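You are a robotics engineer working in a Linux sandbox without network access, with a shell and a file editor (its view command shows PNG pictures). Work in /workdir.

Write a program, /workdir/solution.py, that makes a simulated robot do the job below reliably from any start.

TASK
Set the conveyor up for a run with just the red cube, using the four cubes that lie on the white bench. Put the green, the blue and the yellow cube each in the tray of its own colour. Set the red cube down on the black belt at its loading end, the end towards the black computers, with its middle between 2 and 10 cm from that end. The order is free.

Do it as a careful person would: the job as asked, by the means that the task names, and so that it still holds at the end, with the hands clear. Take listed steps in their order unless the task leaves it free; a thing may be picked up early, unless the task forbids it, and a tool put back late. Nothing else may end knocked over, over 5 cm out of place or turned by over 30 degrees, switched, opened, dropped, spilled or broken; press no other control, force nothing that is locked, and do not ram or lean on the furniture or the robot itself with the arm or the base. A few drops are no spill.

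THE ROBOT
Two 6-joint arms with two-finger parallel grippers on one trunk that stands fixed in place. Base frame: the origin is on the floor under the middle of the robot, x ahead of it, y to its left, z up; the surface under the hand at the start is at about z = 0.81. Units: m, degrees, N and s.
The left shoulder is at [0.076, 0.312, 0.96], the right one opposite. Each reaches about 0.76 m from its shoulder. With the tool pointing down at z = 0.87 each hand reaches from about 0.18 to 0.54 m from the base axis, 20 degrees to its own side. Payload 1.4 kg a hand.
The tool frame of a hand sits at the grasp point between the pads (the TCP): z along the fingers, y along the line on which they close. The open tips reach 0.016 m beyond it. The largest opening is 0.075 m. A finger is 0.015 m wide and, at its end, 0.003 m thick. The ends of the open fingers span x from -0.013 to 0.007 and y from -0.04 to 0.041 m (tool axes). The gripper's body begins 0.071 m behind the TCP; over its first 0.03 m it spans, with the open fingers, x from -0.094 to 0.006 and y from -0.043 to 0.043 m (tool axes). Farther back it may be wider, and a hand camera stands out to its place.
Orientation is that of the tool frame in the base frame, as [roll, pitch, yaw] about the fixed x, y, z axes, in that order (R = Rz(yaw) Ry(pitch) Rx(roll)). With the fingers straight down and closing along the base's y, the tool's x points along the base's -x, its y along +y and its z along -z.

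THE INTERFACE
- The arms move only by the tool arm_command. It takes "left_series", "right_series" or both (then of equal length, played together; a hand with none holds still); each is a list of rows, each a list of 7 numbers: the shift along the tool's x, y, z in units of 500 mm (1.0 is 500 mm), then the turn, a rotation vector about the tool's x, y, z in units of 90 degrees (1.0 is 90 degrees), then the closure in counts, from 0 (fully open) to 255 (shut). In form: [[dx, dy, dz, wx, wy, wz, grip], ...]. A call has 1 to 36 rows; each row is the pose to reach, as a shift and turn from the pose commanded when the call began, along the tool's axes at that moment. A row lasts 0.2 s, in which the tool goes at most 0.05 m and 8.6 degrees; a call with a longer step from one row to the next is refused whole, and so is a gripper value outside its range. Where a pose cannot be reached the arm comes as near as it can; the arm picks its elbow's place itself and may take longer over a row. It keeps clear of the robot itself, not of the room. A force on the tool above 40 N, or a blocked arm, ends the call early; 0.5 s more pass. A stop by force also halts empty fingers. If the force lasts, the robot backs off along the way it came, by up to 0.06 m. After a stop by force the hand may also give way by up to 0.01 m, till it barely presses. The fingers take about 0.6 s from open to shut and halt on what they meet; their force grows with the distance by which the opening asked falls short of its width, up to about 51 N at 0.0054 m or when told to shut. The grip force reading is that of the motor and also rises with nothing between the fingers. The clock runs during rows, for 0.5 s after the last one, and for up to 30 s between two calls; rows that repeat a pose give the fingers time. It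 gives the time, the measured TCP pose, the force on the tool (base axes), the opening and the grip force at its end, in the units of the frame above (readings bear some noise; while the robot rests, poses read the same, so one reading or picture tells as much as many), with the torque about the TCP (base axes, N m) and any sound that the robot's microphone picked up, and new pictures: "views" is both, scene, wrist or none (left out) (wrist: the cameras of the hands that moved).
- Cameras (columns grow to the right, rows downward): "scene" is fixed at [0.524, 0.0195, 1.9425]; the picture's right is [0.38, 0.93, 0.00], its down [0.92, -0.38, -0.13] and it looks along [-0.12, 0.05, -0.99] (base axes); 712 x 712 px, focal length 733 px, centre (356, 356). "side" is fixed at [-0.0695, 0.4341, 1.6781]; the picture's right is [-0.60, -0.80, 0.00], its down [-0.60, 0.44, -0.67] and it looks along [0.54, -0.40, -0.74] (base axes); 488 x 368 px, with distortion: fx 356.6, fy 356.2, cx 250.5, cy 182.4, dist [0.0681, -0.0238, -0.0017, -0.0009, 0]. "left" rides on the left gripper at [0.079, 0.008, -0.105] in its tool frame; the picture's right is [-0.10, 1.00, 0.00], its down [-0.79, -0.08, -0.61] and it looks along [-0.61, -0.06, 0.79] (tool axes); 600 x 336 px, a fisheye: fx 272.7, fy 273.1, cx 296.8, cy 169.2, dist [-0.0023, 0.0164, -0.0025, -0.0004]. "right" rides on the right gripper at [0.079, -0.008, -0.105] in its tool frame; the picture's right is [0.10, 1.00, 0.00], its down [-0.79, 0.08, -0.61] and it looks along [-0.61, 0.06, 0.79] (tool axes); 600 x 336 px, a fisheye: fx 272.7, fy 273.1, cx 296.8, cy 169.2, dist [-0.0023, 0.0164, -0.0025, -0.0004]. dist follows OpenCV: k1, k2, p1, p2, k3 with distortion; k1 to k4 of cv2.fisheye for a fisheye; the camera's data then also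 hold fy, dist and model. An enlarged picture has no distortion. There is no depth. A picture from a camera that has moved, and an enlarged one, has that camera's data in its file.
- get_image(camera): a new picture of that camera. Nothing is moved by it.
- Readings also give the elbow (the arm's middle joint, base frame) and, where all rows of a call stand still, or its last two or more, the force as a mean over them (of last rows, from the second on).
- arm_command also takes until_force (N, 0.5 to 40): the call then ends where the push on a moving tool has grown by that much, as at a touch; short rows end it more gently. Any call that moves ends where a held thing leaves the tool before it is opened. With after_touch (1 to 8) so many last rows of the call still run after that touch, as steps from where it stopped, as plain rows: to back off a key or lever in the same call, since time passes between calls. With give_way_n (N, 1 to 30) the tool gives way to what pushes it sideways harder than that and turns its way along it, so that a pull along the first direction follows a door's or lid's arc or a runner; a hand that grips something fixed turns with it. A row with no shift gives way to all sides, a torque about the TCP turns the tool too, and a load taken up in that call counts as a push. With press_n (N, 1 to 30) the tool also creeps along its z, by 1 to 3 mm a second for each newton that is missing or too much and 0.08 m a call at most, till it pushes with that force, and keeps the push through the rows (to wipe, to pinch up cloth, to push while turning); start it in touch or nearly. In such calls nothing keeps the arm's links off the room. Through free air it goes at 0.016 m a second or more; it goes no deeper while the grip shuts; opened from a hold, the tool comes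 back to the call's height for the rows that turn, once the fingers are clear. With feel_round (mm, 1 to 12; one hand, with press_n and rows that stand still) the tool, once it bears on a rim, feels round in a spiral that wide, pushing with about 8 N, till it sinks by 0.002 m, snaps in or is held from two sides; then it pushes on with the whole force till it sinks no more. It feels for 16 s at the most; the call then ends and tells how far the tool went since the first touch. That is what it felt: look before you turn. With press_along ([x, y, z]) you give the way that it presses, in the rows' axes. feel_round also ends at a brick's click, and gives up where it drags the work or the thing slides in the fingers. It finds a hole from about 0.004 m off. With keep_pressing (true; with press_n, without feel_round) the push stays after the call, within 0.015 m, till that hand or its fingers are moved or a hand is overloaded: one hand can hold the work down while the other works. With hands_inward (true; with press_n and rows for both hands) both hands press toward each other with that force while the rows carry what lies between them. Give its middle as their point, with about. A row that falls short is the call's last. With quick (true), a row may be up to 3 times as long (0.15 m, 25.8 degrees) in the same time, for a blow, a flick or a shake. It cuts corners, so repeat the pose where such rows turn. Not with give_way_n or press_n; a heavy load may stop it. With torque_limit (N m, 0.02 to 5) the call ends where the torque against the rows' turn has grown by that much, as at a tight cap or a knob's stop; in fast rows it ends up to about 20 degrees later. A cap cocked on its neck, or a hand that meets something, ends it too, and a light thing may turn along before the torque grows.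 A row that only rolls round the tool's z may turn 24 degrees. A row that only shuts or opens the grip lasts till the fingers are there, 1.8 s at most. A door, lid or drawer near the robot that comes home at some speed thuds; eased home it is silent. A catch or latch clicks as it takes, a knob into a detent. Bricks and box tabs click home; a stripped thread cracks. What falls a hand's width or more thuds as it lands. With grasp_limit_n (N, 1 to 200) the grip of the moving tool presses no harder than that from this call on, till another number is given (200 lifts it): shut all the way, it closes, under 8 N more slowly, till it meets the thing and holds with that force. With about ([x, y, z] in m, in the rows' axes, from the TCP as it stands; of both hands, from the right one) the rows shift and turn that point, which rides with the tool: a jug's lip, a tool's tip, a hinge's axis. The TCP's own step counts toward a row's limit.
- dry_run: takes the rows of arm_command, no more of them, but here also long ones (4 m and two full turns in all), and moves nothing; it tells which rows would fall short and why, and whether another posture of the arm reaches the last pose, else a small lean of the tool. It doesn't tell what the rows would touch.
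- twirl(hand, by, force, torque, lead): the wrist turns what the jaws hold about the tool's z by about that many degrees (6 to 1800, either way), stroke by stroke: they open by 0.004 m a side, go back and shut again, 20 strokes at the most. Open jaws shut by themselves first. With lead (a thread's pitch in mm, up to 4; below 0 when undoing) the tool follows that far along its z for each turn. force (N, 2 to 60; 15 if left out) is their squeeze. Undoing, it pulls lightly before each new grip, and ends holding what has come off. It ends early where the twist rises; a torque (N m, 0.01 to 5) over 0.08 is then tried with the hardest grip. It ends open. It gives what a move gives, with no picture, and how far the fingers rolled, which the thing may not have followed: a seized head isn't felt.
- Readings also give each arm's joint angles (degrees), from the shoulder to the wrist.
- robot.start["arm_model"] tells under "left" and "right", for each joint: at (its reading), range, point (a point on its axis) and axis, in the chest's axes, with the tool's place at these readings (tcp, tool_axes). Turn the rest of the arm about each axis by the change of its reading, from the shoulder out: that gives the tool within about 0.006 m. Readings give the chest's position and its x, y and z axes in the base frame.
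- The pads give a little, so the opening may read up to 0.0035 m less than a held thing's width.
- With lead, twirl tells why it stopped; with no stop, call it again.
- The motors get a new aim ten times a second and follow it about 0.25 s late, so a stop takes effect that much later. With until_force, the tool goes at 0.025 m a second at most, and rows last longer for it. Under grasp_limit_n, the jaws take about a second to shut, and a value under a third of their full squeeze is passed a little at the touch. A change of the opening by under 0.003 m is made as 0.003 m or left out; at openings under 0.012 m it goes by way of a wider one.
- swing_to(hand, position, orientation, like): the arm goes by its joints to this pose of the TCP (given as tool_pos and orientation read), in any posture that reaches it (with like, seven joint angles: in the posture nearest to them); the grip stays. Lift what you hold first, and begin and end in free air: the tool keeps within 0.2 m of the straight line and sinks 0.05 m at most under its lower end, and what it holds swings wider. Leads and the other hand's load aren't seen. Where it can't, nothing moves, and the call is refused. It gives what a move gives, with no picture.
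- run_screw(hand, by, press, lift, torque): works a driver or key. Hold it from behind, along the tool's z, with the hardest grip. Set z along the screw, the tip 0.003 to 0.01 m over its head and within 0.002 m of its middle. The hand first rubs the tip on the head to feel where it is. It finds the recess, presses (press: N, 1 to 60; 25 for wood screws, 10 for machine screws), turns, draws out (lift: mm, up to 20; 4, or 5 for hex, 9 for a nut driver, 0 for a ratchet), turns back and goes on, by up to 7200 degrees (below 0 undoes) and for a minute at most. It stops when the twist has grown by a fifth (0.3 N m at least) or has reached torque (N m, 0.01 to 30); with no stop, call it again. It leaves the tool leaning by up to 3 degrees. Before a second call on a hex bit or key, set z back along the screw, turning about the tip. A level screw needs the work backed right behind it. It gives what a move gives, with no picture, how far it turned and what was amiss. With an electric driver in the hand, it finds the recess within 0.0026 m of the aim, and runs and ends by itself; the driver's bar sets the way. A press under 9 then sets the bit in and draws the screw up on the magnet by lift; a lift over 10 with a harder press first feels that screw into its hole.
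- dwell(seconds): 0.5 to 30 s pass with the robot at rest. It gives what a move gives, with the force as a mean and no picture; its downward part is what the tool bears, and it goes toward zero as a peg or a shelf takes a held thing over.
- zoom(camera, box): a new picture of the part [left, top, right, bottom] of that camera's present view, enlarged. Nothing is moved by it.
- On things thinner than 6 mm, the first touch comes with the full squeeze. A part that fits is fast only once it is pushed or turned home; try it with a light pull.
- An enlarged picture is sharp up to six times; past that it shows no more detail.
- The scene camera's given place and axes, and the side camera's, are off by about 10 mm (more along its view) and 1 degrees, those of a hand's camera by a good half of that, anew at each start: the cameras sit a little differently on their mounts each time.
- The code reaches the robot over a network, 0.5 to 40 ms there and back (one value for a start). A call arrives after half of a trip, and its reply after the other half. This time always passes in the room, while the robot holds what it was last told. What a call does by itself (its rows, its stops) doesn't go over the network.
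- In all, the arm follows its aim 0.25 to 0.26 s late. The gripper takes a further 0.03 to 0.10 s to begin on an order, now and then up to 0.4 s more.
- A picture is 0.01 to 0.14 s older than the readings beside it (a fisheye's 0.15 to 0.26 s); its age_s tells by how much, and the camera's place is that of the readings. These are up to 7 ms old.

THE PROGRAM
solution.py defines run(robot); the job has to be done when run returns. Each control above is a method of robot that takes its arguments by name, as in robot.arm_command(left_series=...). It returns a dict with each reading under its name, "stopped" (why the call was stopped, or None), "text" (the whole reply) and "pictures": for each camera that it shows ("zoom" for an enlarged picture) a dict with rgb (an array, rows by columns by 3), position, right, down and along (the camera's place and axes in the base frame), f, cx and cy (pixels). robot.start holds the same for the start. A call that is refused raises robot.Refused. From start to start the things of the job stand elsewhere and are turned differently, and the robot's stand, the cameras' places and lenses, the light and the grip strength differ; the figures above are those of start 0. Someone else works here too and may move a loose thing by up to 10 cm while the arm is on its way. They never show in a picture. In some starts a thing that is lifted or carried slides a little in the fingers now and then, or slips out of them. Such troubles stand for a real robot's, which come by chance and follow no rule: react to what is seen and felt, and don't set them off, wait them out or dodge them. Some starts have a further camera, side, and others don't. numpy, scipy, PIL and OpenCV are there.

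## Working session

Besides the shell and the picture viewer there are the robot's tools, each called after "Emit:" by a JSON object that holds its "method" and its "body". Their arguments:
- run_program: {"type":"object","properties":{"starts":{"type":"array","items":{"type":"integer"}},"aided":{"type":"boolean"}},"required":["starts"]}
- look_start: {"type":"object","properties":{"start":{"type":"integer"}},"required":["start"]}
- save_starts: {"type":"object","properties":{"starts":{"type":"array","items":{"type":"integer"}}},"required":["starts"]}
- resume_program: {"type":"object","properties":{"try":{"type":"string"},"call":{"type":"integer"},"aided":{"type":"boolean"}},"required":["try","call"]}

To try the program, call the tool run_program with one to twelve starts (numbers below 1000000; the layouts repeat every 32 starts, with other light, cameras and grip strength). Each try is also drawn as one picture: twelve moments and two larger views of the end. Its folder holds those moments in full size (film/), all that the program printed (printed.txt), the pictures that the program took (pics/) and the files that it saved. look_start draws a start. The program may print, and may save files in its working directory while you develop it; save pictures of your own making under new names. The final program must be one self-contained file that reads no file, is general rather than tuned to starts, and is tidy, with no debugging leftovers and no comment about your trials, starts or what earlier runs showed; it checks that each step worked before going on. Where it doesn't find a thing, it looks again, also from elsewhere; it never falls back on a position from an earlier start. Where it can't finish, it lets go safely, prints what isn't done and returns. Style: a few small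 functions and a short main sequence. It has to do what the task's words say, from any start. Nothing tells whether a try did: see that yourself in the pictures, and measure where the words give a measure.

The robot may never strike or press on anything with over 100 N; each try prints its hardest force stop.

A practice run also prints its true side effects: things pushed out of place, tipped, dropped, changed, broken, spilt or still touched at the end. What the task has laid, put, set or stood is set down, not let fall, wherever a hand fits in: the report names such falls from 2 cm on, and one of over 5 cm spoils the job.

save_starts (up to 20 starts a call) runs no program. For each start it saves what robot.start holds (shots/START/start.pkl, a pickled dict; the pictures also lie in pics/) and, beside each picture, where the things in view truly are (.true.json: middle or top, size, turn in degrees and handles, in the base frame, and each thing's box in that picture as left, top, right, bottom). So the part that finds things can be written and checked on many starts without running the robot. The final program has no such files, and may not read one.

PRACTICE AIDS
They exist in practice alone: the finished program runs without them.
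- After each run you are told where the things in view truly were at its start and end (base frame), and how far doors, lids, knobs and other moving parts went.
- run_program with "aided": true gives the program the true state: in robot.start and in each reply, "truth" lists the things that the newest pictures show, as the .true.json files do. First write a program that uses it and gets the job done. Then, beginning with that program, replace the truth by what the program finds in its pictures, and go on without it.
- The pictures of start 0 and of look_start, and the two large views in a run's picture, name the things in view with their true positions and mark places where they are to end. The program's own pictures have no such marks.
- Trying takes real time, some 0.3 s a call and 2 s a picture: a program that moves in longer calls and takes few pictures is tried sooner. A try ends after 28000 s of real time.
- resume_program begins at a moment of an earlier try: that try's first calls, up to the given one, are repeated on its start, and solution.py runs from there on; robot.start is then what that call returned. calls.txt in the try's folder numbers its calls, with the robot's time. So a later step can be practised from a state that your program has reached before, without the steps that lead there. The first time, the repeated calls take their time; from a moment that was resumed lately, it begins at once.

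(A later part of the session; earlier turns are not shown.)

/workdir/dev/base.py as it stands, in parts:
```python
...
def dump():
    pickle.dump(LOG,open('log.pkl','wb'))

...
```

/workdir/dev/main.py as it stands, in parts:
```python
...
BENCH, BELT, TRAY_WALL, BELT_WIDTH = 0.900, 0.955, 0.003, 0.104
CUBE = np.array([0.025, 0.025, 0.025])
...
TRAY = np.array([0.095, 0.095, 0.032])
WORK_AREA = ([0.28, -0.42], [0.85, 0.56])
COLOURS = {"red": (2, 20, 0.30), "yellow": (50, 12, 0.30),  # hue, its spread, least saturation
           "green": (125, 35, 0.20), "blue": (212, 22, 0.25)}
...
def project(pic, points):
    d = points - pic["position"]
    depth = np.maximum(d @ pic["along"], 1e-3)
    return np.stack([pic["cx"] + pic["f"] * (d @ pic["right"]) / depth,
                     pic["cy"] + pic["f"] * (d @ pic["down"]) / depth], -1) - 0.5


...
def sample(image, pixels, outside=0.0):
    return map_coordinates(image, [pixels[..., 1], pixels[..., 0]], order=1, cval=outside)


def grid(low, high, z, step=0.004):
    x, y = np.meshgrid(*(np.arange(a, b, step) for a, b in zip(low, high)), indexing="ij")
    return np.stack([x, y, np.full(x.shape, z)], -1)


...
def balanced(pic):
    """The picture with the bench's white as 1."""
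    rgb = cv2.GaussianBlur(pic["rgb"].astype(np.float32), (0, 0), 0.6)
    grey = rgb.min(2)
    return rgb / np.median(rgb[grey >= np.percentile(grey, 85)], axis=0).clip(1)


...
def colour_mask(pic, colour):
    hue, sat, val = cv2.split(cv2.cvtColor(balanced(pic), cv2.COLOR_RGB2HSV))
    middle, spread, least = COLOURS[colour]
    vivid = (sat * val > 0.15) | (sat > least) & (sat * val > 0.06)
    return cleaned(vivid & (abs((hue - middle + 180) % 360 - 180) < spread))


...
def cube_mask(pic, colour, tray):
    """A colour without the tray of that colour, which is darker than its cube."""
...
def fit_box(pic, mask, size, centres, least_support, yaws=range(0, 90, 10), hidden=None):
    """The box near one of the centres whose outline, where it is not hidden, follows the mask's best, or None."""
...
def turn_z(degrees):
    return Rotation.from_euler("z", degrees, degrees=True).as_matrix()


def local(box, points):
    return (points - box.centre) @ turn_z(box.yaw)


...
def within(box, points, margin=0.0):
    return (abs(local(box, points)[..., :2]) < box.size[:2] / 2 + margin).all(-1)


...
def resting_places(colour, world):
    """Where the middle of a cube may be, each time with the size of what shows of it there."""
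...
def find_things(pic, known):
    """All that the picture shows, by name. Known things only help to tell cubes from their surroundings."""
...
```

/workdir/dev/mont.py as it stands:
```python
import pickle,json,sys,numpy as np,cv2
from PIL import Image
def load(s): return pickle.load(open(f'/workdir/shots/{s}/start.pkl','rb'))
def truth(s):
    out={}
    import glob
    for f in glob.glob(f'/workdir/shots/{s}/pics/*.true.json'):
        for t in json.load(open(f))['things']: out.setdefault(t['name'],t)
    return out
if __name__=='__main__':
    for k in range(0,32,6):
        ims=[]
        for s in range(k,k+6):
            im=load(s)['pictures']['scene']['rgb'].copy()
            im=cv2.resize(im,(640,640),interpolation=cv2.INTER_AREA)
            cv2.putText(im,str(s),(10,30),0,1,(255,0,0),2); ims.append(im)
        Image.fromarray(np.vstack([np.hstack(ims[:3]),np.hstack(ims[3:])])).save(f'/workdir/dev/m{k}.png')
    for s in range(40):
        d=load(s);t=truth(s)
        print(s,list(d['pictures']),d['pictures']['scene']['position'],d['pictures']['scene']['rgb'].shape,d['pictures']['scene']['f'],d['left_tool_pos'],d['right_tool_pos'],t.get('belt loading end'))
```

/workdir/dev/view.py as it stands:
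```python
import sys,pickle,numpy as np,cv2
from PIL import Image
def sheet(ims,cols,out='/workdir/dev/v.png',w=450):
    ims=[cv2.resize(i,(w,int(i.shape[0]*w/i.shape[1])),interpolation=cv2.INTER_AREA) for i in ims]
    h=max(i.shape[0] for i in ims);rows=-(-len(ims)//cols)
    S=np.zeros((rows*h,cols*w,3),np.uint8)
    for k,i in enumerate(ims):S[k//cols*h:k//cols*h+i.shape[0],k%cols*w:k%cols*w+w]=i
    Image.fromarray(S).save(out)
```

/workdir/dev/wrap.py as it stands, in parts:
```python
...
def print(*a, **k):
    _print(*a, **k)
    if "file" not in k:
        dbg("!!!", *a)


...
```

```bash
cd /workdir/dev; cat main.py | sed -n 400,800p
```

```text
    spare = spare_reach(arm.side, axes, tcp + arm.shift)
    askew = abs((heading - bearing(arm.side, point) + 180) % 360 - 180)
    keep = (spare > SPARE) & (askew < 75)
    point, axes, tcp, heading, pitch, spare, askew = (v[keep] for v in (point, axes, tcp, heading, pitch, spare, askew))
    fingers, sweep, camera = (tcp[:, None] + p @ axes.transpose(0, 2, 1) for p in hand_points(arm.side))
    margin = np.minimum(1.2 * spare, camera[..., 2].min(1) - BENCH)
    for name, box in obstacles(world, colour).items():
        margin = np.minimum(margin, distance(name, box, camera).min(1))
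        if box.centre[2] + box.size[2] / 2 > points[0, 2] - CUBE[2] / 2 + 0.005:
            margin = np.minimum(margin, distance(name, box, fingers).min(1) + 0.003)
            margin[distance(name, box, sweep).min(1) < 0] = -1
    margin = margin.clip(None, AMPLE) - 2e-5 * askew
    for failed in arm.failed:
        margin -= 0.005 * ((np.linalg.norm(point - failed.point, axis=1) < 0.012)
                           & (abs(heading - failed.heading) < 20) & (abs(pitch - failed.pitch) < 12))
    return [Pose(*values) for values in zip(margin, heading, pitch, point)]


def pick_poses(arm, world, colour):
    cube = world[colour + " cube"]
    headings = [cube.yaw + face + twist for face in (-180, -90, 0, 90) for twist in (-8, 0, 8)]
    poses = rate_poses(arm, world, colour, cube.centre[None], headings, np.arange(10, 86, 2))
    return [p._replace(margin=p.margin - 4e-4 * abs(quarter_turn(p.heading - cube.yaw))) for p in poses]


def goal_poses(arm, world, colour):
    if colour != "red":
        point = np.r_[world[colour + " tray"].centre[:2], BENCH + TRAY_WALL + CUBE[2] / 2]
        if any(distance(name, box, point) < CUBE[0] for name, box in obstacles(world, colour).items()):
            return []
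        return rate_poses(arm, world, colour, point[None], np.arange(-100, 101, 5), np.arange(30, 86, 2))
    belt = world["belt"]
    spots = np.array(list(itertools.product((-0.025, -0.018, -0.011), (0.058, 0.066, 0.074), [CUBE[2] / 2 + 0.003])))
    poses = rate_poses(arm, world, colour, belt.centre + spots @ turn_z(belt.yaw).T,
                       np.arange(-60, 61, 4), np.arange(10, 50))
    return [p._replace(margin=p.margin - 0.2 * np.linalg.norm(local(belt, p.point)[:2] - [-0.011, 0.066])) for p in poses]


def with_tilt(place, pick):
    """A placing's margin, less a toll for tilting the cube against how it was picked up."""
    tilt = abs(place.pitch - pick.pitch)
    return place.margin - 1e-4 * tilt - (tilt > 32)


def best_per_pitch(poses):
    return list({p.pitch: p for p in sorted(poses, key=lambda p: p.margin)}.values())


def direct_move(arm, world, colour, goals):
    moves = [Move(-1, colour, arm.side, None, True)]
    for pick, place in itertools.product(best_per_pitch(pick_poses(arm, world, colour)), goals):
        tight, easy = sorted((pick.margin, with_tilt(place, pick)))
        moves.append(Move(0.8 * tight + 0.2 * easy + 1e-5 * pick.pitch, colour, arm.side, pick, True))
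    return max(moves, key=lambda m: m.margin)


def bench_poses(arm, world, colour, pitch):
    """Ways to set a cube down on the free bench in front of the conveyor."""
    spots = grid([-0.26, -0.06], [-0.13, 0.34], BENCH + CUBE[2] / 2 - BELT, 0.04).reshape(-1, 3)
    spots = world["belt"].centre + spots @ turn_z(world["belt"].yaw).T
    for box in obstacles(world, colour).values():
        spots = spots[~within(box, spots, 0.03)]
    return rate_poses(arm, world, colour, spots, np.arange(-60, 61, 20), [pitch]) if len(spots) else []


def relay_pose(arm, arms, world, colour, pitch):
    """The place on the bench from which the cube can best be taken on to its goal, or None."""
    goals = {a: best_per_pitch(goal_poses(a, world, colour)) for a in arms.values()}
    rated = []
    for pose in bench_poses(arm, world, colour, pitch):
        if pose.margin > SCANT:
            after = {**world, colour + " cube": Box(pose.point, pose.heading % 90, CUBE)}
            onward = max(direct_move(a, after, colour, goals[a]).margin if goals[a] else -1 for a in goals)
            rated.append(pose._replace(margin=min(pose.margin, onward) + 0.01 * pose.margin))
    return max(rated, key=lambda p: p.margin, default=None)


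def plan(arms, world, colours):
    """The move with the widest margin: straight to a goal if that will do, else to a handier place first."""
    options = list(itertools.product(colours, arms.values()))
    moves = [direct_move(arm, world, c, best_per_pitch(goal_poses(arm, world, c))) for c, arm in options]
    if max(m.margin for m in moves) < SCANT:
        for colour, arm in options:
            pick = max(pick_poses(arm, world, colour), key=lambda p: p.margin + 1e-5 * p.pitch, default=None)
            place = pick and relay_pose(arm, arms, world, colour, pick.pitch)
            if place:
                moves.append(Move(min(pick.margin, place.margin) - SCANT / 2, colour, arm.side, pick, False))
    best = max(moves, key=lambda m: m.margin)
    return best if best.margin > -0.008 else None


# ---------------------------------------------------------------- an arm

class Arm:
    def __init__(self, robot, side):
        self.robot, self.side, self.reading = robot, side, robot.start
        self.opening = FULL_OPENING
        self.shift = np.zeros(3)  # from the map to where this arm has to be sent
        self.mount = np.zeros(3)  # the error of the camera's place, in the tool frame
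        self.calibrated = False
        self.failed = []  # poses that did not work

    @property
    def tcp(self):
        return np.array(self.reading[self.side + "_tool_pos"])

    @property
    def axes(self):
        return Rotation.from_euler("xyz", self.reading[self.side + "_orientation"], degrees=True).as_matrix()

    @property
    def reach(self):
        return np.linalg.norm(self.tcp - arm_base(self.side))

    @property
    def width(self):
        return self.reading[self.side + "_width"]

    @property
    def holding(self):
        return self.opening == 0 and self.width > 0.018

    def play(self, steps, **options):
        held, grip = self.holding, 255 * (1 - self.opening / FULL_OPENING)
        rows = [[*map(float, step), grip] for step in steps]
        self.reading = self.robot.arm_command(**{self.side + "_series": rows}, **options)
        if held and not self.holding:
            raise Setback("the cube slipped out of the fingers")
        if self.reading["stopped"]:
            raise Setback(f"the {self.side} arm was stopped: {self.reading['stopped']}")

    def move(self, axes, tcp, stride):
        """One smooth move. It starts from the measured pose, so repeating it takes out the arm's lag."""
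        shift = self.axes.T @ (tcp - self.tcp)
        turn = Rotation.from_matrix(self.axes.T @ axes).as_rotvec(degrees=True)
        count = min(35, int(max(np.linalg.norm(shift) / stride, np.linalg.norm(turn) / 5)) + 3)
        shares = (1 - np.cos(np.linspace(0, np.pi, count + 1)[1:])) / 2
        self.play([np.r_[shift / 0.5, turn / 90] * s for s in [*shares, 1]])

    def go(self, heading, pitch, tcp, height=0.0, tolerance=0.01, stride=0.02):
        """Go to that height over a pose, with the fingers lifted towards level as far as the reach demands."""
        axes = tool_axes(heading, pitch - np.arange(0, 12, 0.5))
        axes = axes[np.argmax(spare_reach(self.side, axes, tcp).clip(None, SPARE))]
        axes, tcp = raised(self.side, axes, tcp, height)
        for _ in range(4):
            self.move(axes, tcp, stride)
            if np.linalg.norm(tcp - self.tcp) < tolerance:
                break

    def rise(self, level, stride=0.01):
        """Go up until the TCP is at that level."""
        for _ in range(3):
            if self.tcp[2] < level - 0.01:
                self.move(*raised(self.side, self.axes, self.tcp, level - self.tcp[2]), stride)

    def set_opening(self, opening):
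        self.opening = opening
        self.play([np.zeros(6)] * 3)

    def press_down(self):
        """Creep down until what the hand holds bears lightly on something."""
        self.play([np.zeros(6)] * 22, press_n=2, press_along=[float(v) for v in -self.axes[2]])

    def release(self):
        """Take the press off, open, and lift away briskly, before the soft arm can sink."""
        slack = 0.02 * self.reach
        self.play([np.r_[self.axes[2] * slack / 0.5, 0, 0, 0]] * 2)
        self.set_opening(OPENING)
        self.rise(self.tcp[2] + TRAVEL + 0.01, stride=0.04)

    def park(self):
        """Get out of the scene camera's way. What is still held is first set down on the spot."""
        if self.holding:
            self.press_down()
            self.press_down()
            self.release()
        self.rise(BENCH + TRAVEL + 0.03)
        self.opening = FULL_OPENING
        self.go(60 * SIDES[self.side], 70, np.array([0.2, 0.55 * SIDES[self.side], 1.03]), tolerance=0.03, stride=0.03)

    def picture(self, box):
        pic = self.robot.zoom(camera=self.side, box=box)["pictures"]["zoom"]
        return {**pic, "position": pic["position"] + self.axes @ self.mount}

    def locate(self, pic, name, world, radius):
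        """A thing as this hand's camera sees it, within the radius of where the map has it, or None."""
        box, (colour, kind) = world[name], name.split()
        expected, eye = box.centre + self.shift, pic["position"] - self.shift
        mask = tray_mask(pic, colour) if kind == "tray" else colour_mask(pic, colour)
        hidden = np.zeros_like(mask)
        for other in set(COLOURS) - {colour}:
            tray = world.get(other + " tray")
            if tray and not within(tray, box.centre) and within(tray, np.linspace(eye, box.centre), 0.02).any():
                hidden |= cv2.dilate(colour_mask(pic, other), np.ones((11, 11)))
        seen = fit_box(pic, mask, box.size, around(expected, radius), 0.55, box.yaw + np.arange(-10, 11, 5), hidden)
        if seen and np.linalg.norm(seen.centre - expected) < radius:
            return seen if abs(quarter_turn(seen.yaw - box.yaw)) < 12 else None
        return None

    def lookouts(self):
        """Take one pose after another from which the camera looks down on the bench."""
        for swing, radius in ((6, 0.40), (-8, 0.43), (20, 0.40), (0, 0.46), (-22, 0.40)):
            heading = bearing(self.side, np.mean(WORK_AREA, axis=0)) + swing * SIDES[self.side]
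            tcp = arm_base(self.side) + turn_z(heading) @ [radius, 0, 0.05]
            self.go(heading, 74, tcp, tolerance=0.02, stride=0.03)
            yield


def fingertip_error(arm, pic):
    """The shift of the camera (tool frame) that puts both fingertips where they are seen, or None."""
    half = arm.width / 2 + 0.0012
    tips = arm.tcp + np.array([[0.0065, -half, 0.0145], [0.0065, half, 0.0145]]) @ arm.axes.T
    pixels = [find_fingertip(pic, guess) for guess in project(pic, tips)]
    if any(p is None for p in pixels):
        return None
    rays = [pic["along"] + ((u + 0.5 - pic["cx"]) * pic["right"] + (v + 0.5 - pic["cy"]) * pic["down"]) / pic["f"]
            for u, v in pixels]
    across = [np.eye(3) - np.outer(r, r) / (r @ r) for r in rays]
    error = np.linalg.solve(sum(across), sum(a @ (t - pic["position"]) for a, t in zip(across, tips)))
    miss = np.linalg.norm(across[0] @ (tips[0] - pic["position"] - error))
    return arm.axes.T @ error if miss < 0.0015 and np.linalg.norm(error) < 0.025 else None


def calibrate(arm, world):
    """Look down on the bench: find the fingertips against it, then the shift from the map to the arm."""
    shifts = []
    for _ in arm.lookouts():
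        error = fingertip_error(arm, arm.picture(FINGERTIP_VIEW))
        if error is None:
            continue
        arm.mount = arm.mount + error
        pic = arm.picture(WIDE_VIEW)
        seen = {n: arm.locate(pic, n, world, 0.08) for n in world if "cube" in n or "tray" in n}
        shifts += [box.centre - world[n].centre for n, box in seen.items() if box and box.support > 0.85]
        if len(shifts) >= 3:
            break
    if shifts:
        arm.shift, arm.calibrated = np.median(shifts, axis=0), True
    arm.park()


def map_bench(robot, arms):
    """The scene camera's map; what that misses is looked for with the hands' cameras."""
    for arm in arms.values():
        arm.park()
    world = find_things(scene_picture(robot), {})
    for arm in arms.values():
        if all(in_view(world, colour) for colour in COLOURS):
            break
        for _ in arm.lookouts():
            pic = arm.picture(WIDE_VIEW)
            world = {**find_things({**pic, "position": pic["position"] - arm.shift}, world), **world}
        arm.park()
        world.update(find_things(scene_picture(robot), world))
    return world


# ---------------------------------------------------------------- picking and placing

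def tcp_for(arm, pose):
    return grasp_point(pose.point + arm.shift, tool_axes(pose.heading, pose.pitch))


def go_over(arm, pose, height, back=0.0, **options):
    arm.go(pose.heading, pose.pitch, tcp_for(arm, pose) + turn_z(pose.heading) @ [-back, 0, 0], height, **options)


def aim_at_cube(arm, world, colour):
    """Correct the arm's shift by where its camera sees the cube. True if little was left to correct."""
    tray = tray_around(world, world[colour + " cube"].centre)  # its walls would hide the cube: go by the tray
    name, view = (tray, WIDE_VIEW) if tray else (colour + " cube", CUBE_VIEW)
    seen, before = arm.locate(arm.picture(view), name, world, 0.027), arm.shift
    if seen is None:
        return False
    arm.shift = seen.centre - world[name].centre
    return np.linalg.norm(arm.shift - before) < 0.01


def pick(arm, world, colour, pose):
    name = colour + " cube"
    arm.opening = OPENING
    go_over(arm, pose, TRAVEL, back=0.03)
    if update_map(arm.robot, world):
        raise Setback("the bench has changed")
    aim_at_cube(arm, world, colour)
    for _ in range(4):
        go_over(arm, pose, 0.035, tolerance=0.008, stride=0.008)
        if aim_at_cube(arm, world, colour):
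            break
    else:
        arm.calibrated = False
        raise Setback(f"the {name} is not seen where the map has it")
    go_over(arm, pose, 0.022, tolerance=0.005, stride=0.004)
    go_over(arm, pose, 0, tolerance=0.003, stride=0.004)
    if np.linalg.norm(tcp_for(arm, pose) - arm.tcp) > 0.008:
        raise Setback(f"the hand did not get to the {name}")
    arm.set_opening(0)
    if not CUBE[0] - 0.004 < arm.width < CUBE[0] + 0.0003:
        arm.set_opening(OPENING)
        raise Setback(f"the fingers did not close on the {name} alone")
    arm.rise(arm.tcp[2] + TRAVEL)


def aim_at_tray(arm, world, name, pose):
    """Look for the tray under the hand, if need be from farther back. False if it has been moved."""
    seen = arm.locate(arm.picture(WIDE_VIEW), name, world, 0.125)
    if seen is None:
        go_over(arm, pose, 0.1, back=0.1)
        seen = arm.locate(arm.picture(WIDE_VIEW), name, world, 0.125)
        if seen is None:
            raise Setback(f"the {name} is not seen near where the map has it")
        go_over(arm, pose, TRAVEL)
    step = (seen.centre - arm.shift - world[name].centre) * [1, 1, 0]
    if np.linalg.norm(step) < 0.025:
        arm.shift = arm.shift + step
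        return True
    print(f"the {name} has been moved")
    world[name] = seen._replace(centre=world[name].centre + step)
    return False


def line_up(arm, world, colour, pose):
    """Bring the held cube just over the pose. False if the map has changed on the way."""
    tray = tray_around(world, pose.point)
    arm.rise(tcp_for(arm, pose)[2] + TRAVEL)
    go_over(arm, pose, TRAVEL, back=0.035)
    if update_map(arm.robot, world, held=colour + " cube") or tray and not aim_at_tray(arm, world, tray, pose):
        return False
    go_over(arm, pose, 0.045, tolerance=0.008, stride=0.008)
    return not tray or aim_at_tray(arm, world, tray, pose)


def touch_down(arm, pose):
    """Lower the cube till it bears on something. True if that is at the right height."""
    drift = 0.004  # the soft arm creeps ahead as it presses
    go_over(arm, pose, 0.033, back=drift, tolerance=0.005, stride=0.004)
    go_over(arm, pose, 0.012, back=drift, tolerance=np.inf, stride=0.004)
    arm.press_down()
    return abs(arm.tcp[2] - tcp_for(arm, pose)[2]) < 0.04 * arm.reach


def place(arm, world, colour, choose):
    """Carry the held cube to the pose that choose() gives on the current map, and set it down."""
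    for _ in range(5):
        pose = choose()
        if pose is None:
            break
        if not line_up(arm, world, colour, pose):
            continue
        if touch_down(arm, pose):
            arm.release()
            return
        arm.failed.append(pose)
    raise Setback(f"the {colour} cube could not be set down there")


def carry_out(move, arms, world):
    """Pick a cube and place it. Should that fail with the cube in the hand, put it back on the bench."""
    arm, colour = arms[move.side], move.colour

    def goal():
        return max(goal_poses(arm, world, colour), key=lambda p: with_tilt(p, move.pick), default=None)

    def relay():
        return relay_pose(arm, arms, world, colour, move.pick.pitch)

    def aside():
        return max(bench_poses(arm, world, colour, move.pick.pitch), key=lambda p: p.margin, default=move.pick)

    try:
        pick(arm, world, colour, move.pick)
        place(arm, world, colour, goal if move.to_goal else relay)
    except Setback as setback:
        print(setback)
        arm.failed.append(move.pick)
        if arm.holding:
            place(arm, world, colour, aside)


def run(robot):
    arms, world = {side: Arm(robot, side) for side in SIDES}, {}
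    for rounds_left in range(ROUNDS, 0, -1):
        try:
            world = map_bench(robot, arms)
            todo = [c for c in COLOURS if in_view(world, c) and not at_goal(world, c)]
            if not todo or rounds_left <= 2:
                break
            for arm in arms.values():
                if not arm.calibrated:
                    calibrate(arm, world)
            move = plan(arms, world, todo)
            if not move:
                break
            carry_out(move, arms, world)
        except (Setback, robot.Refused) as setback:
            print(setback)
    for colour in COLOURS:
        if not at_goal(world, colour):
            print(f"NOT DONE: the {colour} cube is not seen at its goal, the {goal_of(colour)}")
```

```bash
cd /workdir/dev; cat t_light2.py; cat mk.sh; cat mkd.sh; cat drop.py; ls ../shots | wc -l
```

```text
from main import *
from mont import load,truth
import pickle
np.set_printoptions(precision=2,suppress=True,linewidth=200)
T=[];D=[];F=[];TT=[]
for s in range(40):
    pic=load(s)['pictures']['scene'];w=find_things(pic,{});t=truth(s)
    names=[n for n in w if n in t]
    if len(names)<7:print(s,'missing',names)
    e=np.array([w[n].centre-t[n]['centre'] for n in names])[:,:2];D.append(np.linalg.norm(e-np.median(e,0),axis=1).max()*1000)
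    TT+=[w[n].support for n in names if 'tray' in n]
    for c in COLOURS:
        m=cube_mask(pic,c,w.get(c+' tray'));g=grid(*WORK_AREA,BENCH+0.0125).reshape(-1,3)
        g=g[~within(w['conveyor'],g)&(local(w['belt'],g)[:,0]<0.05)]
        T.append(w[c+' cube'].support)
        b=fit_box(pic,m,CUBE,g[~within(w[c+' cube'],g,0.015)],0)
        F.append(b.support if b else 0)
print(np.sort(T)[:8],np.sort(TT)[:8],np.sort(D)[-8:],np.sort(F)[-8:])
for run in ('005_start0','005_start3'):
    L=pickle.load(open(f'/workdir/runs/{run}/log.pkl','rb'))
    pic=[e for e in L if e[1]=='get_image' and e[2]=='scene_picture'][-1][4]['pictures']['scene']
    w=find_things(pic,{});print({c:(round(float(w[c+' cube'].support),2),bool(at_goal(w,c))) for c in COLOURS if c+' cube' in w})
cat /workdir/dev/main.py /workdir/dev/wrap.py > /workdir/solution.py
(cat /workdir/dev/main.py; echo "SEED=$1"; echo "KINDS=$2"; cat /workdir/dev/drop.py /workdir/dev/wrap.py) > /workdir/solution.py

# ---- development: drop each cube once on its way
_line_up, _dropped, _rng = line_up, set(), None


def line_up(arm, world, colour, pose):
    global _rng
    if _rng is None:
        _rng = np.random.default_rng(int(abs(arm.tcp[0]) * 1e4) + SEED)
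    if colour in _dropped or "wrong" in _dropped and KINDS == ["wrong"]:
        return _line_up(arm, world, colour, pose)
    _dropped.add(colour)
    arm.rise(tcp_for(arm, pose)[2] + TRAVEL)
    kind = _rng.choice(KINDS)
    _dropped.add(kind if colour != "red" else "")
    start = world[colour + " cube"].centre
    p = pose
    if kind == "path":
        t = _rng.uniform(0.4, 0.85)
        p = pose._replace(point=np.r_[(start + t * (pose.point - start))[:2], pose.point[2]])
    elif kind == "wrong" and colour != "red":
        t = min((world[c + " tray"] for c in ("green", "blue", "yellow") if c != colour), key=lambda b: np.linalg.norm(b.centre - pose.point))
        p = pose._replace(point=np.r_[t.centre[:2] + _rng.uniform(-0.02, 0.02, 2), pose.point[2]], heading=bearing(arm.side, t.centre))
    go_over(arm, p, TRAVEL, back=_rng.uniform(0, 0.035) if p is pose else 0)
    arm.reading = arm.robot.arm_command(**{arm.side + "_series": [[0, 0, 0, 0, 0, 0, 120]] * 3})
    arm.opening = 0.04
    raise Setback(f"TEST DROP {colour} {kind} at {arm.tcp.round(3)}")
80
```

```bash
cd /workdir/dev; sed -e 's/range(40)/range(40,80)/' -e '/^for run in/,$d' t_light2.py > t_light3.py; time python3 t_light3.py; sh mk.sh
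```

```text
[0.94 0.94 0.99 0.99 0.99 0.99 0.99 0.99] [0.74 0.75 0.77 0.8  0.81 0.81 0.82 0.86] [6.67 7.48 7.48 7.8  7.89 8.55 8.7  9.17] [0.56 0.56 0.56 0.59 0.59 0.62 0.64 0.89]
real	1m20.867s
user	1m18.427s
sys	0m0.985s
```

```bash
cd /workdir/dev; cat > t_light4.py <<'E'
from main import *
from mont import load,truth
from multiprocessing import Pool
def f(s):
    out=[]
    pic=load(s)['pictures']['scene'];w=find_things(pic,{});t=truth(s)
    for n in w:
        if 'tray' in n and w[n].support<0.83: out.append((s,n,round(w[n].support,2)))
    for c in COLOURS:
        m=cube_mask(pic,c,w.get(c+' tray'));g=grid(*WORK_AREA,BENCH+0.0125).reshape(-1,3)
        g=g[~within(w['conveyor'],g)&(local(w['belt'],g)[:,0]<0.05)]
        b=fit_box(pic,m,CUBE,g[~within(w[c+' cube'],g,0.015)],0)
        if b and b.support>0.62: out.append((s,c,'false',round(b.support,2),b.centre.round(3),w[c+' cube'].centre.round(3),project(pic,b.centre).round()))
    return out
with Pool(4) as p:
    for o in p.map(f,range(40,80)):
        for x in o: print(x)
E
nproc; time python3 t_light4.py
```

```text
2
(45, 'yellow tray', np.float64(0.81))
(46, 'yellow tray', np.float64(0.75))
(50, 'yellow', 'false', np.float64(0.62), array([0.574, 0.28 , 0.9  ]), array([0.572, 0.191, 0.912]), array([225., 277.]))
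(51, 'yellow tray', np.float64(0.82))
(55, 'yellow tray', np.float64(0.74))
(56, 'yellow tray', np.float64(0.81))
(71, 'yellow tray', np.float64(0.77))
(71, 'green', 'false', np.float64(0.64), array([ 0.51 , -0.171,  0.909]), array([ 0.565, -0.018,  0.912]), array([233., 411.]))
(77, 'yellow', 'false', np.float64(0.89), array([0.435, 0.275, 0.876]), array([0.548, 0.194, 0.912]), array([534., 244.]))
(78, 'yellow tray', np.float64(0.8))
real	0m43.525s
user	1m20.127s
sys	0m1.566s
```

Emit:
{"method": "run_program", "body": {"starts": [27,28,29,30]}}

```text
start 27: the program ran to its end; ended at 257 s after 125 calls; force stops 0; side effects: none; picture: runs/025_start27/film.png
truly, at the start (base frame, m): yellow cube middle [0.574, 0.119, 0.912], turned 147.0 degrees; yellow tray middle [0.542, 0.213, 0.916], turned -154.0 degrees; blue cube middle [0.574, -0.018, 0.912], turned 93.0 degrees; blue tray middle [0.449, 0.018, 0.916], turned -44.0 degrees; green cube middle [0.587, -0.102, 0.912], turned -23.0 degrees; green tray middle [0.535, -0.248, 0.916], turned -44.0 degrees; red cube middle [0.518, -0.129, 0.912], turned 153.0 degrees; belt loading end top [0.754, -0.097, 0.955], turned -92.0 degrees
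truly, at the end (base frame, m): yellow cube middle [0.539, 0.216, 0.915], turned -154.0 degrees; yellow tray middle [0.543, 0.213, 0.916], turned -154.0 degrees; blue cube middle [0.45, 0.023, 0.915], turned 137.0 degrees; blue tray middle [0.449, 0.018, 0.916], turned -44.0 degrees; green cube middle [0.539, -0.249, 0.915], turned -44.0 degrees; green tray middle [0.535, -0.248, 0.916], turned -44.0 degrees; red cube middle [0.749, -0.116, 0.967], turned -167.0 degrees; belt loading end top [0.754, -0.097, 0.955], turned -91.0 degrees
truly, parts that move: stabiliser button slides from 0 (shut) to 2 (open) mm: -0 at the start, -0 to -0 on the way, -0 at the end; near computer button slides from 0 (shut) to 2 (open) mm: -0 at the start, -0 to -0 on the way, -0 at the end

start 28: the program ran to its end; ended at 245 s after 116 calls; force stops 0; side effects: none; picture: runs/025_start28/film.png
truly, at the start (base frame, m): yellow cube middle [0.596, 0.159, 0.912], turned 36.0 degrees; yellow tray middle [0.53, 0.307, 0.916], turned -18.0 degrees; blue cube middle [0.593, 0.057, 0.912], turned -31.0 degrees; blue tray middle [0.437, 0.069, 0.916], turned -119.0 degrees; green cube middle [0.608, 0.009, 0.912], turned 49.0 degrees; green tray middle [0.447, -0.163, 0.916], turned -68.0 degrees; red cube middle [0.531, -0.035, 0.912], turned 64.0 degrees; belt loading end top [0.754, 0.003, 0.955], turned -92.0 degrees; stabiliser button middle [0.789, -0.353, 0.879], slid to -0.0 (shut 0.0, open 0.002); corner jig middle [0.814, -0.155, 0.901], turned -90.0 degrees; near computer button middle [0.758, -0.492, 1.048], slid to -0.0 (shut 0.0, open 0.002)
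truly, at the end (base frame, m): yellow cube middle [0.529, 0.31, 0.915], turned 72.0 degrees; yellow tray middle [0.532, 0.307, 0.916], turned -18.0 degrees; blue cube middle [0.439, 0.072, 0.915], turned -32.0 degrees; blue tray middle [0.44, 0.067, 0.916], turned -119.0 degrees; green cube middle [0.454, -0.163, 0.915], turned 18.0 degrees; green tray middle [0.449, -0.162, 0.916], turned -68.0 degrees; red cube middle [0.73, -0.031, 0.967], turned 110.0 degrees; belt loading end top [0.754, 0.003, 0.955], turned -91.0 degrees
truly, parts that move: stabiliser button slides from 0 (shut) to 2 (open) mm: -0 at the start, -0 to -0 on the way, -0 at the end; near computer button slides from 0 (shut) to 2 (open) mm: -0 at the start, -0 to -0 on the way, -0 at the end

start 29: the program ran to its end; ended at 257 s after 122 calls; force stops 0; side effects: none; picture: runs/025_start29/film.png
truly, at the start (base frame, m): yellow cube middle [0.594, 0.205, 0.912], turned 50.0 degrees; yellow tray middle [0.58, 0.384, 0.916], turned 4.0 degrees; blue cube middle [0.59, 0.036, 0.912], turned -90.0 degrees; blue tray middle [0.511, 0.132, 0.916], turned 87.0 degrees; green cube middle [0.559, -0.022, 0.912], turned -16.0 degrees; green tray middle [0.491, -0.134, 0.916], turned -158.0 degrees; red cube middle [0.5, -0.04, 0.912], turned -90.0 degrees; belt loading end top [0.754, 0.003, 0.955], turned -92.0 degrees; stabiliser button middle [0.789, -0.353, 0.879], slid to -0.0 (shut 0.0, open 0.002); corner jig middle [0.814, -0.155, 0.901], turned -90.0 degrees; near computer button middle [0.758, -0.492, 1.048], slid to -0.0 (shut 0.0, open 0.002)
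truly, at the end (base frame, m): yellow cube middle [0.566, 0.383, 0.915], turned 100.0 degrees; yellow tray middle [0.581, 0.384, 0.916], turned 4.0 degrees; blue cube middle [0.513, 0.129, 0.915], turned -90.0 degrees; blue tray middle [0.511, 0.132, 0.916], turned 87.0 degrees; green cube middle [0.49, -0.133, 0.915], turned 20.0 degrees; green tray middle [0.491, -0.134, 0.916], turned -158.0 degrees; red cube middle [0.733, -0.013, 0.967], turned -65.0 degrees; belt loading end top [0.754, 0.003, 0.955], turned -91.0 degrees
truly, parts that move: stabiliser button slides from 0 (shut) to 2 (open) mm: -0 at the start, -0 to -0 on the way, -0 at the end; near computer button slides from 0 (shut) to 2 (open) mm: -0 at the start, -0 to -0 on the way, -0 at the end

start 30: the program ran to its end; ended at 251 s after 121 calls; force stops 0; side effects: none; picture: runs/025_start30/film.png
truly, at the start (base frame, m): yellow cube middle [0.582, 0.206, 0.912], turned -3.0 degrees; yellow tray middle [0.504, 0.23, 0.916], turned 178.0 degrees; blue cube middle [0.594, 0.026, 0.912], turned -162.0 degrees; blue tray middle [0.479, 0.065, 0.916], turned -177.0 degrees; green cube middle [0.589, -0.091, 0.912], turned -32.0 degrees; green tray middle [0.524, -0.25, 0.916], turned -171.0 degrees; red cube middle [0.533, -0.139, 0.912], turned 104.0 degrees; belt loading end top [0.754, -0.097, 0.955], turned -92.0 degrees
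truly, at the end (base frame, m): yellow cube middle [0.501, 0.23, 0.915], turned -2.0 degrees; yellow tray middle [0.504, 0.23, 0.916], turned 178.0 degrees; blue cube middle [0.48, 0.069, 0.915], turned -177.0 degrees; blue tray middle [0.479, 0.065, 0.916], turned -177.0 degrees; green cube middle [0.518, -0.251, 0.915], turned -81.0 degrees; green tray middle [0.525, -0.25, 0.916], turned -171.0 degrees; red cube middle [0.75, -0.11, 0.967], turned 105.0 degrees; belt loading end top [0.754, -0.097, 0.955], turned -91.0 degrees
truly, parts that move: stabiliser button slides from 0 (shut) to 2 (open) mm: -0 at the start, -0 to -0 on the way, -0 at the end; near computer button slides from 0 (shut) to 2 (open) mm: -0 at the start, -0 to -0 on the way, -0 at the end
```

```bash
cd /workdir/dev; cat > t5.py <<'E'
from main import *
from mont import load,truth
from PIL import Image
ims=[]
for s in (77,55):
    pic=load(s)['pictures']['scene'];w=find_things(pic,{})
    m=colour_mask(pic,'yellow')
    a=pic['rgb'][150:560,200:620].copy(); b=a.copy(); b[m[150:560,200:620]>0]=[255,0,255]
    ims.append(np.hstack([a,b]))
    print({k:(v.centre.round(3),round(float(v.support),2)) for k,v in w.items()})
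Image.fromarray(np.vstack(ims)).resize((1260,1230)).save('v.png')
E
python3 t5.py
```

```text
{'conveyor': (array([0.756, 0.158, 0.928]), 1.0), 'guides': (array([0.759, 0.235, 0.941]), 1.0), 'belt': (array([ 0.744, -0.172,  0.955]), 0.4), 'green tray': (array([ 0.442, -0.221,  0.916]), 0.91), 'blue tray': (array([0.454, 0.043, 0.916]), 1.0), 'yellow tray': (array([0.431, 0.255, 0.916]), 0.88), 'red cube': (array([ 0.473, -0.109,  0.912]), 1.0), 'yellow cube': (array([0.548, 0.194, 0.912]), 1.0), 'green cube': (array([ 0.571, -0.064,  0.912]), 1.0), 'blue cube': (array([0.559, 0.021, 0.912]), 1.0)}
{'conveyor': (array([0.759, 0.134, 0.928]), 1.0), 'guides': (array([0.762, 0.211, 0.941]), 1.0), 'belt': (array([ 0.748, -0.196,  0.955]), 0.38), 'green tray': (array([ 0.541, -0.277,  0.916]), 0.96), 'blue tray': (array([ 0.489, -0.014,  0.916]), 1.0), 'yellow tray': (array([0.459, 0.291, 0.916]), 0.74), 'red cube': (array([ 0.532, -0.182,  0.912]), 1.0), 'yellow cube': (array([0.596, 0.125, 0.912]), 1.0), 'green cube': (array([ 0.599, -0.142,  0.912]), 1.0), 'blue cube': (array([ 0.596, -0.032,  0.912]), 1.0)}
```

View /workdir/dev/v.png

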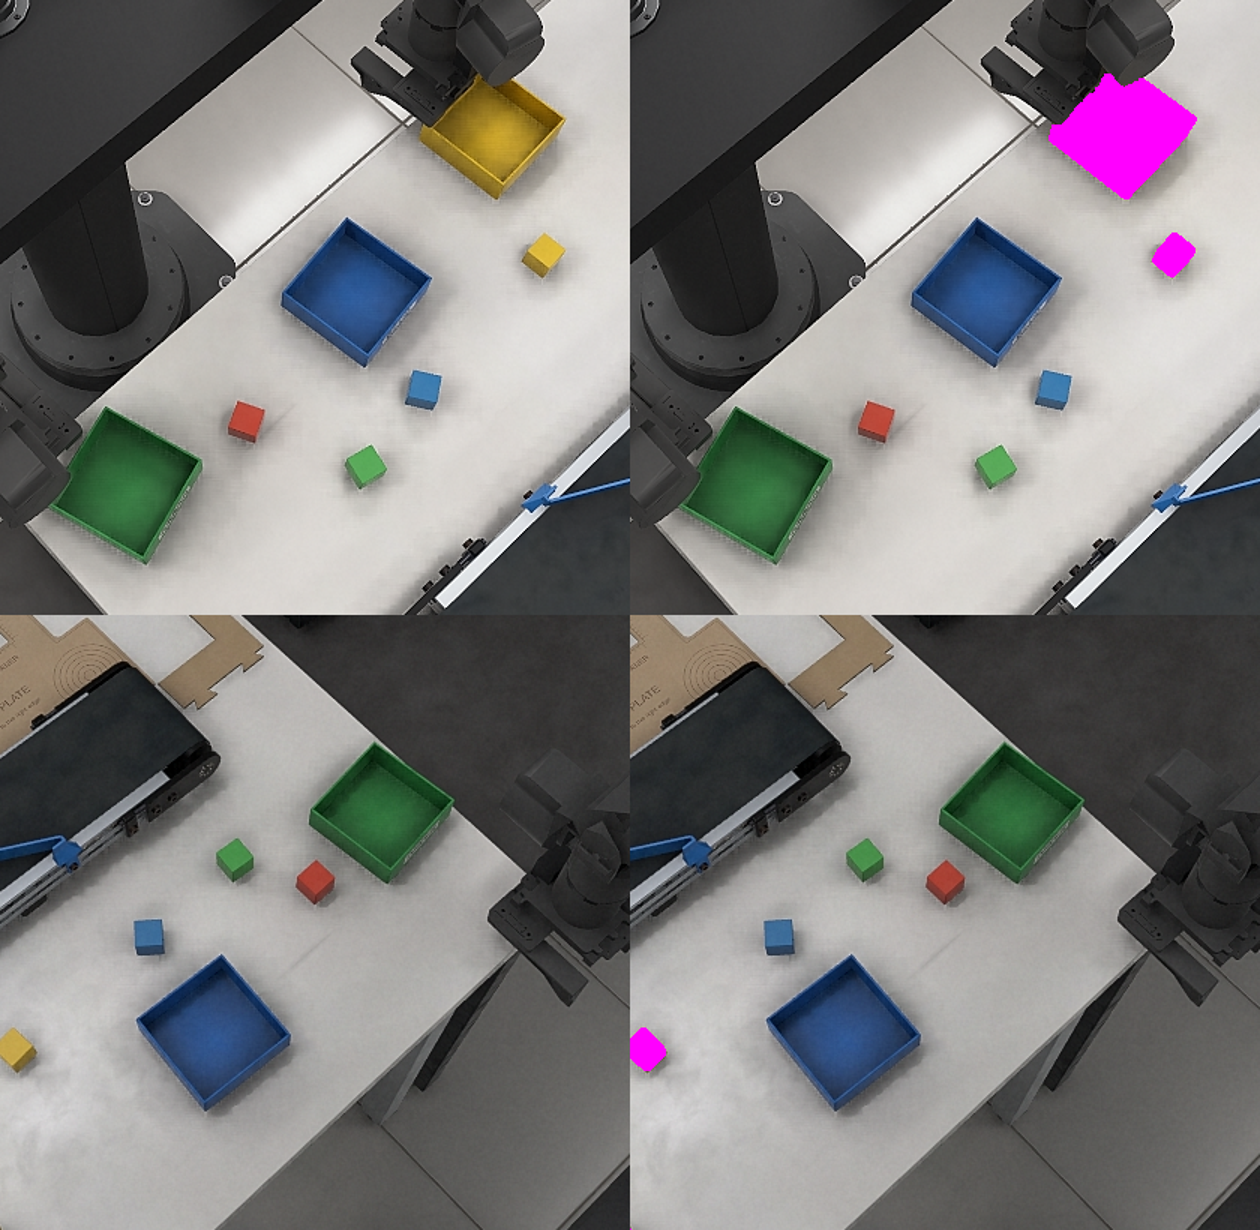

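```bash
cd /workdir/dev; cat t_empty.py; echo ------; cat t_in.py; echo -----; cat wrap.py; cat mont.py; ls ../runs | tr '\n' ' '
```

```text
from main import *
from mont import load,truth
F=[]
for s in range(40):
    pic=load(s)['pictures']['scene'];w=find_things(pic,{})
    for c in ('green','blue','yellow'):
        m=cube_mask(pic,c,w.get(c+' tray'))
        for cs,size in resting_places(c,w):
            if size[2]==0:
                b=fit_box(pic,m,size,cs+(CUBE-size)/2,0);F.append(b.support if b else 0)
print(np.sort(F)[-10:].round(2))
------
from main import *
import pickle,glob,sys
from view import sheet
ims=[]
for d in sorted(glob.glob('/workdir/runs/009*')):
    L=pickle.load(open(d+'/log.pkl','rb'))
    pic=[e for e in L if e[1]=='get_image'][-1][4]['pictures']['scene']
    w=find_things(pic,{})
    light=np.median(balanced(pic),axis=2)
    for c in ('green','blue','yellow'):
        t=w[c+' tray'];u,v=project(pic,t.centre).astype(int)
        m=cube_mask(pic,c,t);im=pic['rgb'].copy();a=im[v-50:v+50,u-50:u+50].copy();im[m>0]=(255,0,255)
        ims+=[a,im[v-50:v+50,u-50:u+50]]
        f=sample(light,project(pic,t.centre+grid([-.04,-.04],[.041,.041],0.011,0.002)@turn_z(t.yaw).T))
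        print(d[-8:],c,round(float(cv2.blur(f,(7,7)).max()/np.median(f)),2),round(float(w[c+' cube'].support),2) if c+' cube' in w else None,end=' | ')
    print()
sheet(ims,6,w=200)
-----


# ---- development wrapper
import pickle as _pickle, time as _time, traceback as _tb, sys as _sys
_LOG = []
_F = None


def dbg(*a):
    global _F
    if _F is None:
        _F = open("dbg.txt", "w")
    with np.printoptions(precision=4, suppress=True, linewidth=200):
        print(*a, file=_F, flush=True)


class _Proxy:
    def __init__(s, robot):
        s._r = robot
        s.start = robot.start
        s.Refused = robot.Refused
        s.n = 0

    def __getattr__(s, name):
        f = getattr(s._r, name)

        def call(**kw):
            r = f(**kw)
            s.n += 1
            fr = _sys._getframe(1)
            st = []
            while fr and fr.f_code.co_name != "run":
                st.append(fr.f_code.co_name); fr = fr.f_back
            where = "/".join(x for x in reversed(st) if x not in ("play", "move", "go", "_real_run", "carry_out"))
            _LOG.append((s.n, name, where, kw, r))
            side = "left" if "left_series" in kw else "right" if "right_series" in kw else None
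            if side:
                snd = [l for l in r["text"].splitlines() if "sound" in l or "heard" in l]
                dbg(s.n, r["time_s"], side[0], where, len(kw[side + "_series"]), r[side + "_tool_pos"], r[side + "_orientation"], "F", r[side + "_wrist_force"], "w", r[side + "_width"], r["stopped"] or "", *snd)
            else:
                dbg(s.n, name, where, kw)
            return r
        return call


def _trace(name, fmt):
    f = globals()[name]

    def g(*a, **k):
        t = _time.process_time()
        r = f(*a, **k)
        with np.printoptions(precision=4, suppress=True, linewidth=200):
            dbg("   >", name, f"{_time.process_time()-t:.1f}s", fmt(r, *a))
        return r
    globals()[name] = g


def _b(b):
    return None if b is None else f"{np.round(b.centre, 4)} {b.yaw:.0f} s{b.support:.2f}"


_trace("find_things", lambda r, *a: "; ".join(f"{n} {_b(b)}" for n, b in r.items() if n not in ("conveyor", "guides")))
_trace("plan", lambda r, *a: r)
_trace("fingertip_error", lambda r, *a: r)
_trace("calibrate", lambda r, arm, *a: (arm.calibrated, arm.shift, arm.mount))
_trace("touch_down", lambda r, arm, pose, *a: (r, pose, "off", arm.tcp - tcp_for(arm, pose)))
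_loc = Arm.locate


def _locate(s, pic, name, world, radius):
    r = _loc(s, pic, name, world, radius)
    dbg("   > locate", name, _b(r), None if r is None else r.centre - world[name].centre)
    return r


Arm.locate = _locate
_real_run = run
_print = print


def print(*a, **k):
    _print(*a, **k)
    if "file" not in k:
        dbg("!!!", *a)


def run(robot):
    try:
        _real_run(_Proxy(robot))
    except Exception:
        _tb.print_exc(file=_sys.stdout)
    _pickle.dump(_LOG, open("log.pkl", "wb"))
import pickle,json,sys,numpy as np,cv2
from PIL import Image
def load(s): return pickle.load(open(f'/workdir/shots/{s}/start.pkl','rb'))
def truth(s):
    out={}
    import glob
    for f in glob.glob(f'/workdir/shots/{s}/pics/*.true.json'):
        for t in json.load(open(f))['things']: out.setdefault(t['name'],t)
    return out
if __name__=='__main__':
    for k in range(0,32,6):
        ims=[]
        for s in range(k,k+6):
            im=load(s)['pictures']['scene']['rgb'].copy()
            im=cv2.resize(im,(640,640),interpolation=cv2.INTER_AREA)
            cv2.putText(im,str(s),(10,30),0,1,(255,0,0),2); ims.append(im)
        Image.fromarray(np.vstack([np.hstack(ims[:3]),np.hstack(ims[3:])])).save(f'/workdir/dev/m{k}.png')
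    for s in range(40):
        d=load(s);t=truth(s)
        print(s,list(d['pictures']),d['pictures']['scene']['position'],d['pictures']['scene']['rgb'].shape,d['pictures']['scene']['f'],d['left_tool_pos'],d['right_tool_pos'],t.get('belt loading end'))
003_start3 004_start3 004_start7 005_start0 005_start3 006_start3 007_start0 007_start3 007_start31 008_start0 009_start15 009_start21 009_start24 009_start3 009_start31 009_start6 010_start1 010_start10 010_start11 010_start2 010_start4 010_start5 010_start8 010_start9 011_start10 012_start10 013_start10 014_start1 014_start10 014_start12 014_start13 014_start14 014_start16 014_start17 014_start18 015_start17 015_start18 015_start19 015_start20 015_start22 015_start23 015_start25 015_start26 016_start19 017_start22 018_start26 019_start22 020_start19 021_start20 022_start26 025_start27 025_start28 025_start29 025_start30 
```

```bash
cd /workdir/dev; cat > t_step.py <<'E'
from main import *
from mont import load,truth
import pickle,glob
from multiprocessing import Pool
def measure(pic,tag):
    w=find_things(pic,{});out=[]
    light=np.median(balanced(pic),axis=2)
    for c in ('green','blue','yellow'):
        if c+' tray' not in w: continue
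        t=w[c+' tray']
        f=sample(light,project(pic,t.centre+grid([-.04,-.04],[.041,.041],0.011,0.002)@turn_z(t.yaw).T))
        mask=colour_mask(pic,c)
        corners = t.centre + list(itertools.product((-0.5, 0.5), repeat=3)) * (TRAY + 0.002) @ turn_z(t.yaw).T
        cover = cv2.fillConvexPoly(np.zeros_like(mask), cv2.convexHull(np.int32(project(pic, corners).round())), 1)
        vals=light[cover&mask>0]
        peak=cv2.blur(f,(7,7)).max()
        m=cube_mask(pic,c,t)
        for cs,size in resting_places(c,w):
            if size[2]==0:
                b=fit_box(pic,m,size,cs+(CUBE-size)/2,0)
                step=0
                if b:
                    ring=np.array([[s*1,t_,0] if k else [t_,s*1,0] for k in (0,1) for s in (-1,1) for t_ in (-.6,-.3,0,.3,.6)])
                    i,o=(sample(light,project(pic,b.centre+ring*r@turn_z(b.yaw).T)) for r in (0.0085,0.0165))
                    step=np.median(i/o)
                out.append((tag,c,round(float(peak/np.median(vals)),2),round(float(peak/np.percentile(vals,80)),2),round(float(b.support),2) if b else 0,round(float(step),2)))
    return out
def f(x):
    if isinstance(x,int): return measure(load(x)['pictures']['scene'],('empty',x))
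    L=pickle.load(open(x+'/log.pkl','rb'))
    P=[e for e in L if e[1]=='get_image' and e[3].get('camera')=='scene']
    r=measure(P[-1][4]['pictures']['scene'],('full',x.split('/')[-1]))
    return r+measure(P[0][4]['pictures']['scene'],('empty',x.split('/')[-1]))
runs=[d for p in ('009','010','014','015','025') for d in sorted(glob.glob(f'/workdir/runs/{p}*'))]
with Pool(2) as p: R=[r for o in p.map(f,runs+list(range(80)),1) for r in o]
pickle.dump(R,open('step.pkl','wb'))
for kind in ('empty','full'):
  for c in ('green','blue','yellow'):
    A=np.array([r[2:] for r in R if r[0][0]==kind and r[1]==c])
    print(kind,c,len(A));S=np.sort(A,0)
    print((S[-6:] if kind=='empty' else S[:6]).T)
E
time python3 t_step.py
```

```text
empty green 114
[[1.31 1.31 1.33 1.33 1.33 1.35]
 [1.09 1.09 1.1  1.1  1.1  1.13]
 [0.33 0.34 0.35 0.5  0.51 0.76]
 [1.06 1.07 1.07 1.07 1.07 1.09]]
empty blue 114
[[1.29 1.29 1.29 1.3  1.3  1.32]
 [1.09 1.1  1.1  1.1  1.1  1.11]
 [0.   0.   0.   0.21 0.24 0.38]
 [0.   0.   0.   1.03 1.04 1.06]]
empty yellow 114
[[1.34 1.34 1.36 1.37 1.37 1.4 ]
 [1.12 1.12 1.12 1.12 1.12 1.13]
 [0.61 0.63 0.76 0.86 0.87 0.97]
 [1.07 1.07 1.07 1.07 1.08 1.08]]
full green 34
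[[1.53 1.57 1.58 1.58 1.58 1.59]
 [1.11 1.12 1.15 1.16 1.18 1.19]
 [0.99 1.   1.   1.   1.   1.  ]
 [1.58 1.62 1.62 1.63 1.63 1.65]]
full blue 34
[[1.73 1.73 1.73 1.74 1.75 1.76]
 [1.3  1.35 1.36 1.37 1.38 1.38]
 [1.   1.   1.   1.   1.   1.  ]
 [1.68 1.69 1.73 1.74 1.74 1.75]]
full yellow 34
[[1.54 1.55 1.56 1.56 1.56 1.58]
 [1.25 1.25 1.26 1.26 1.28 1.3 ]
 [1.   1.   1.   1.   1.   1.  ]
 [1.49 1.5  1.51 1.52 1.55 1.58]]
real	2m0.447s
user	3m55.142s
sys	0m2.534s
```

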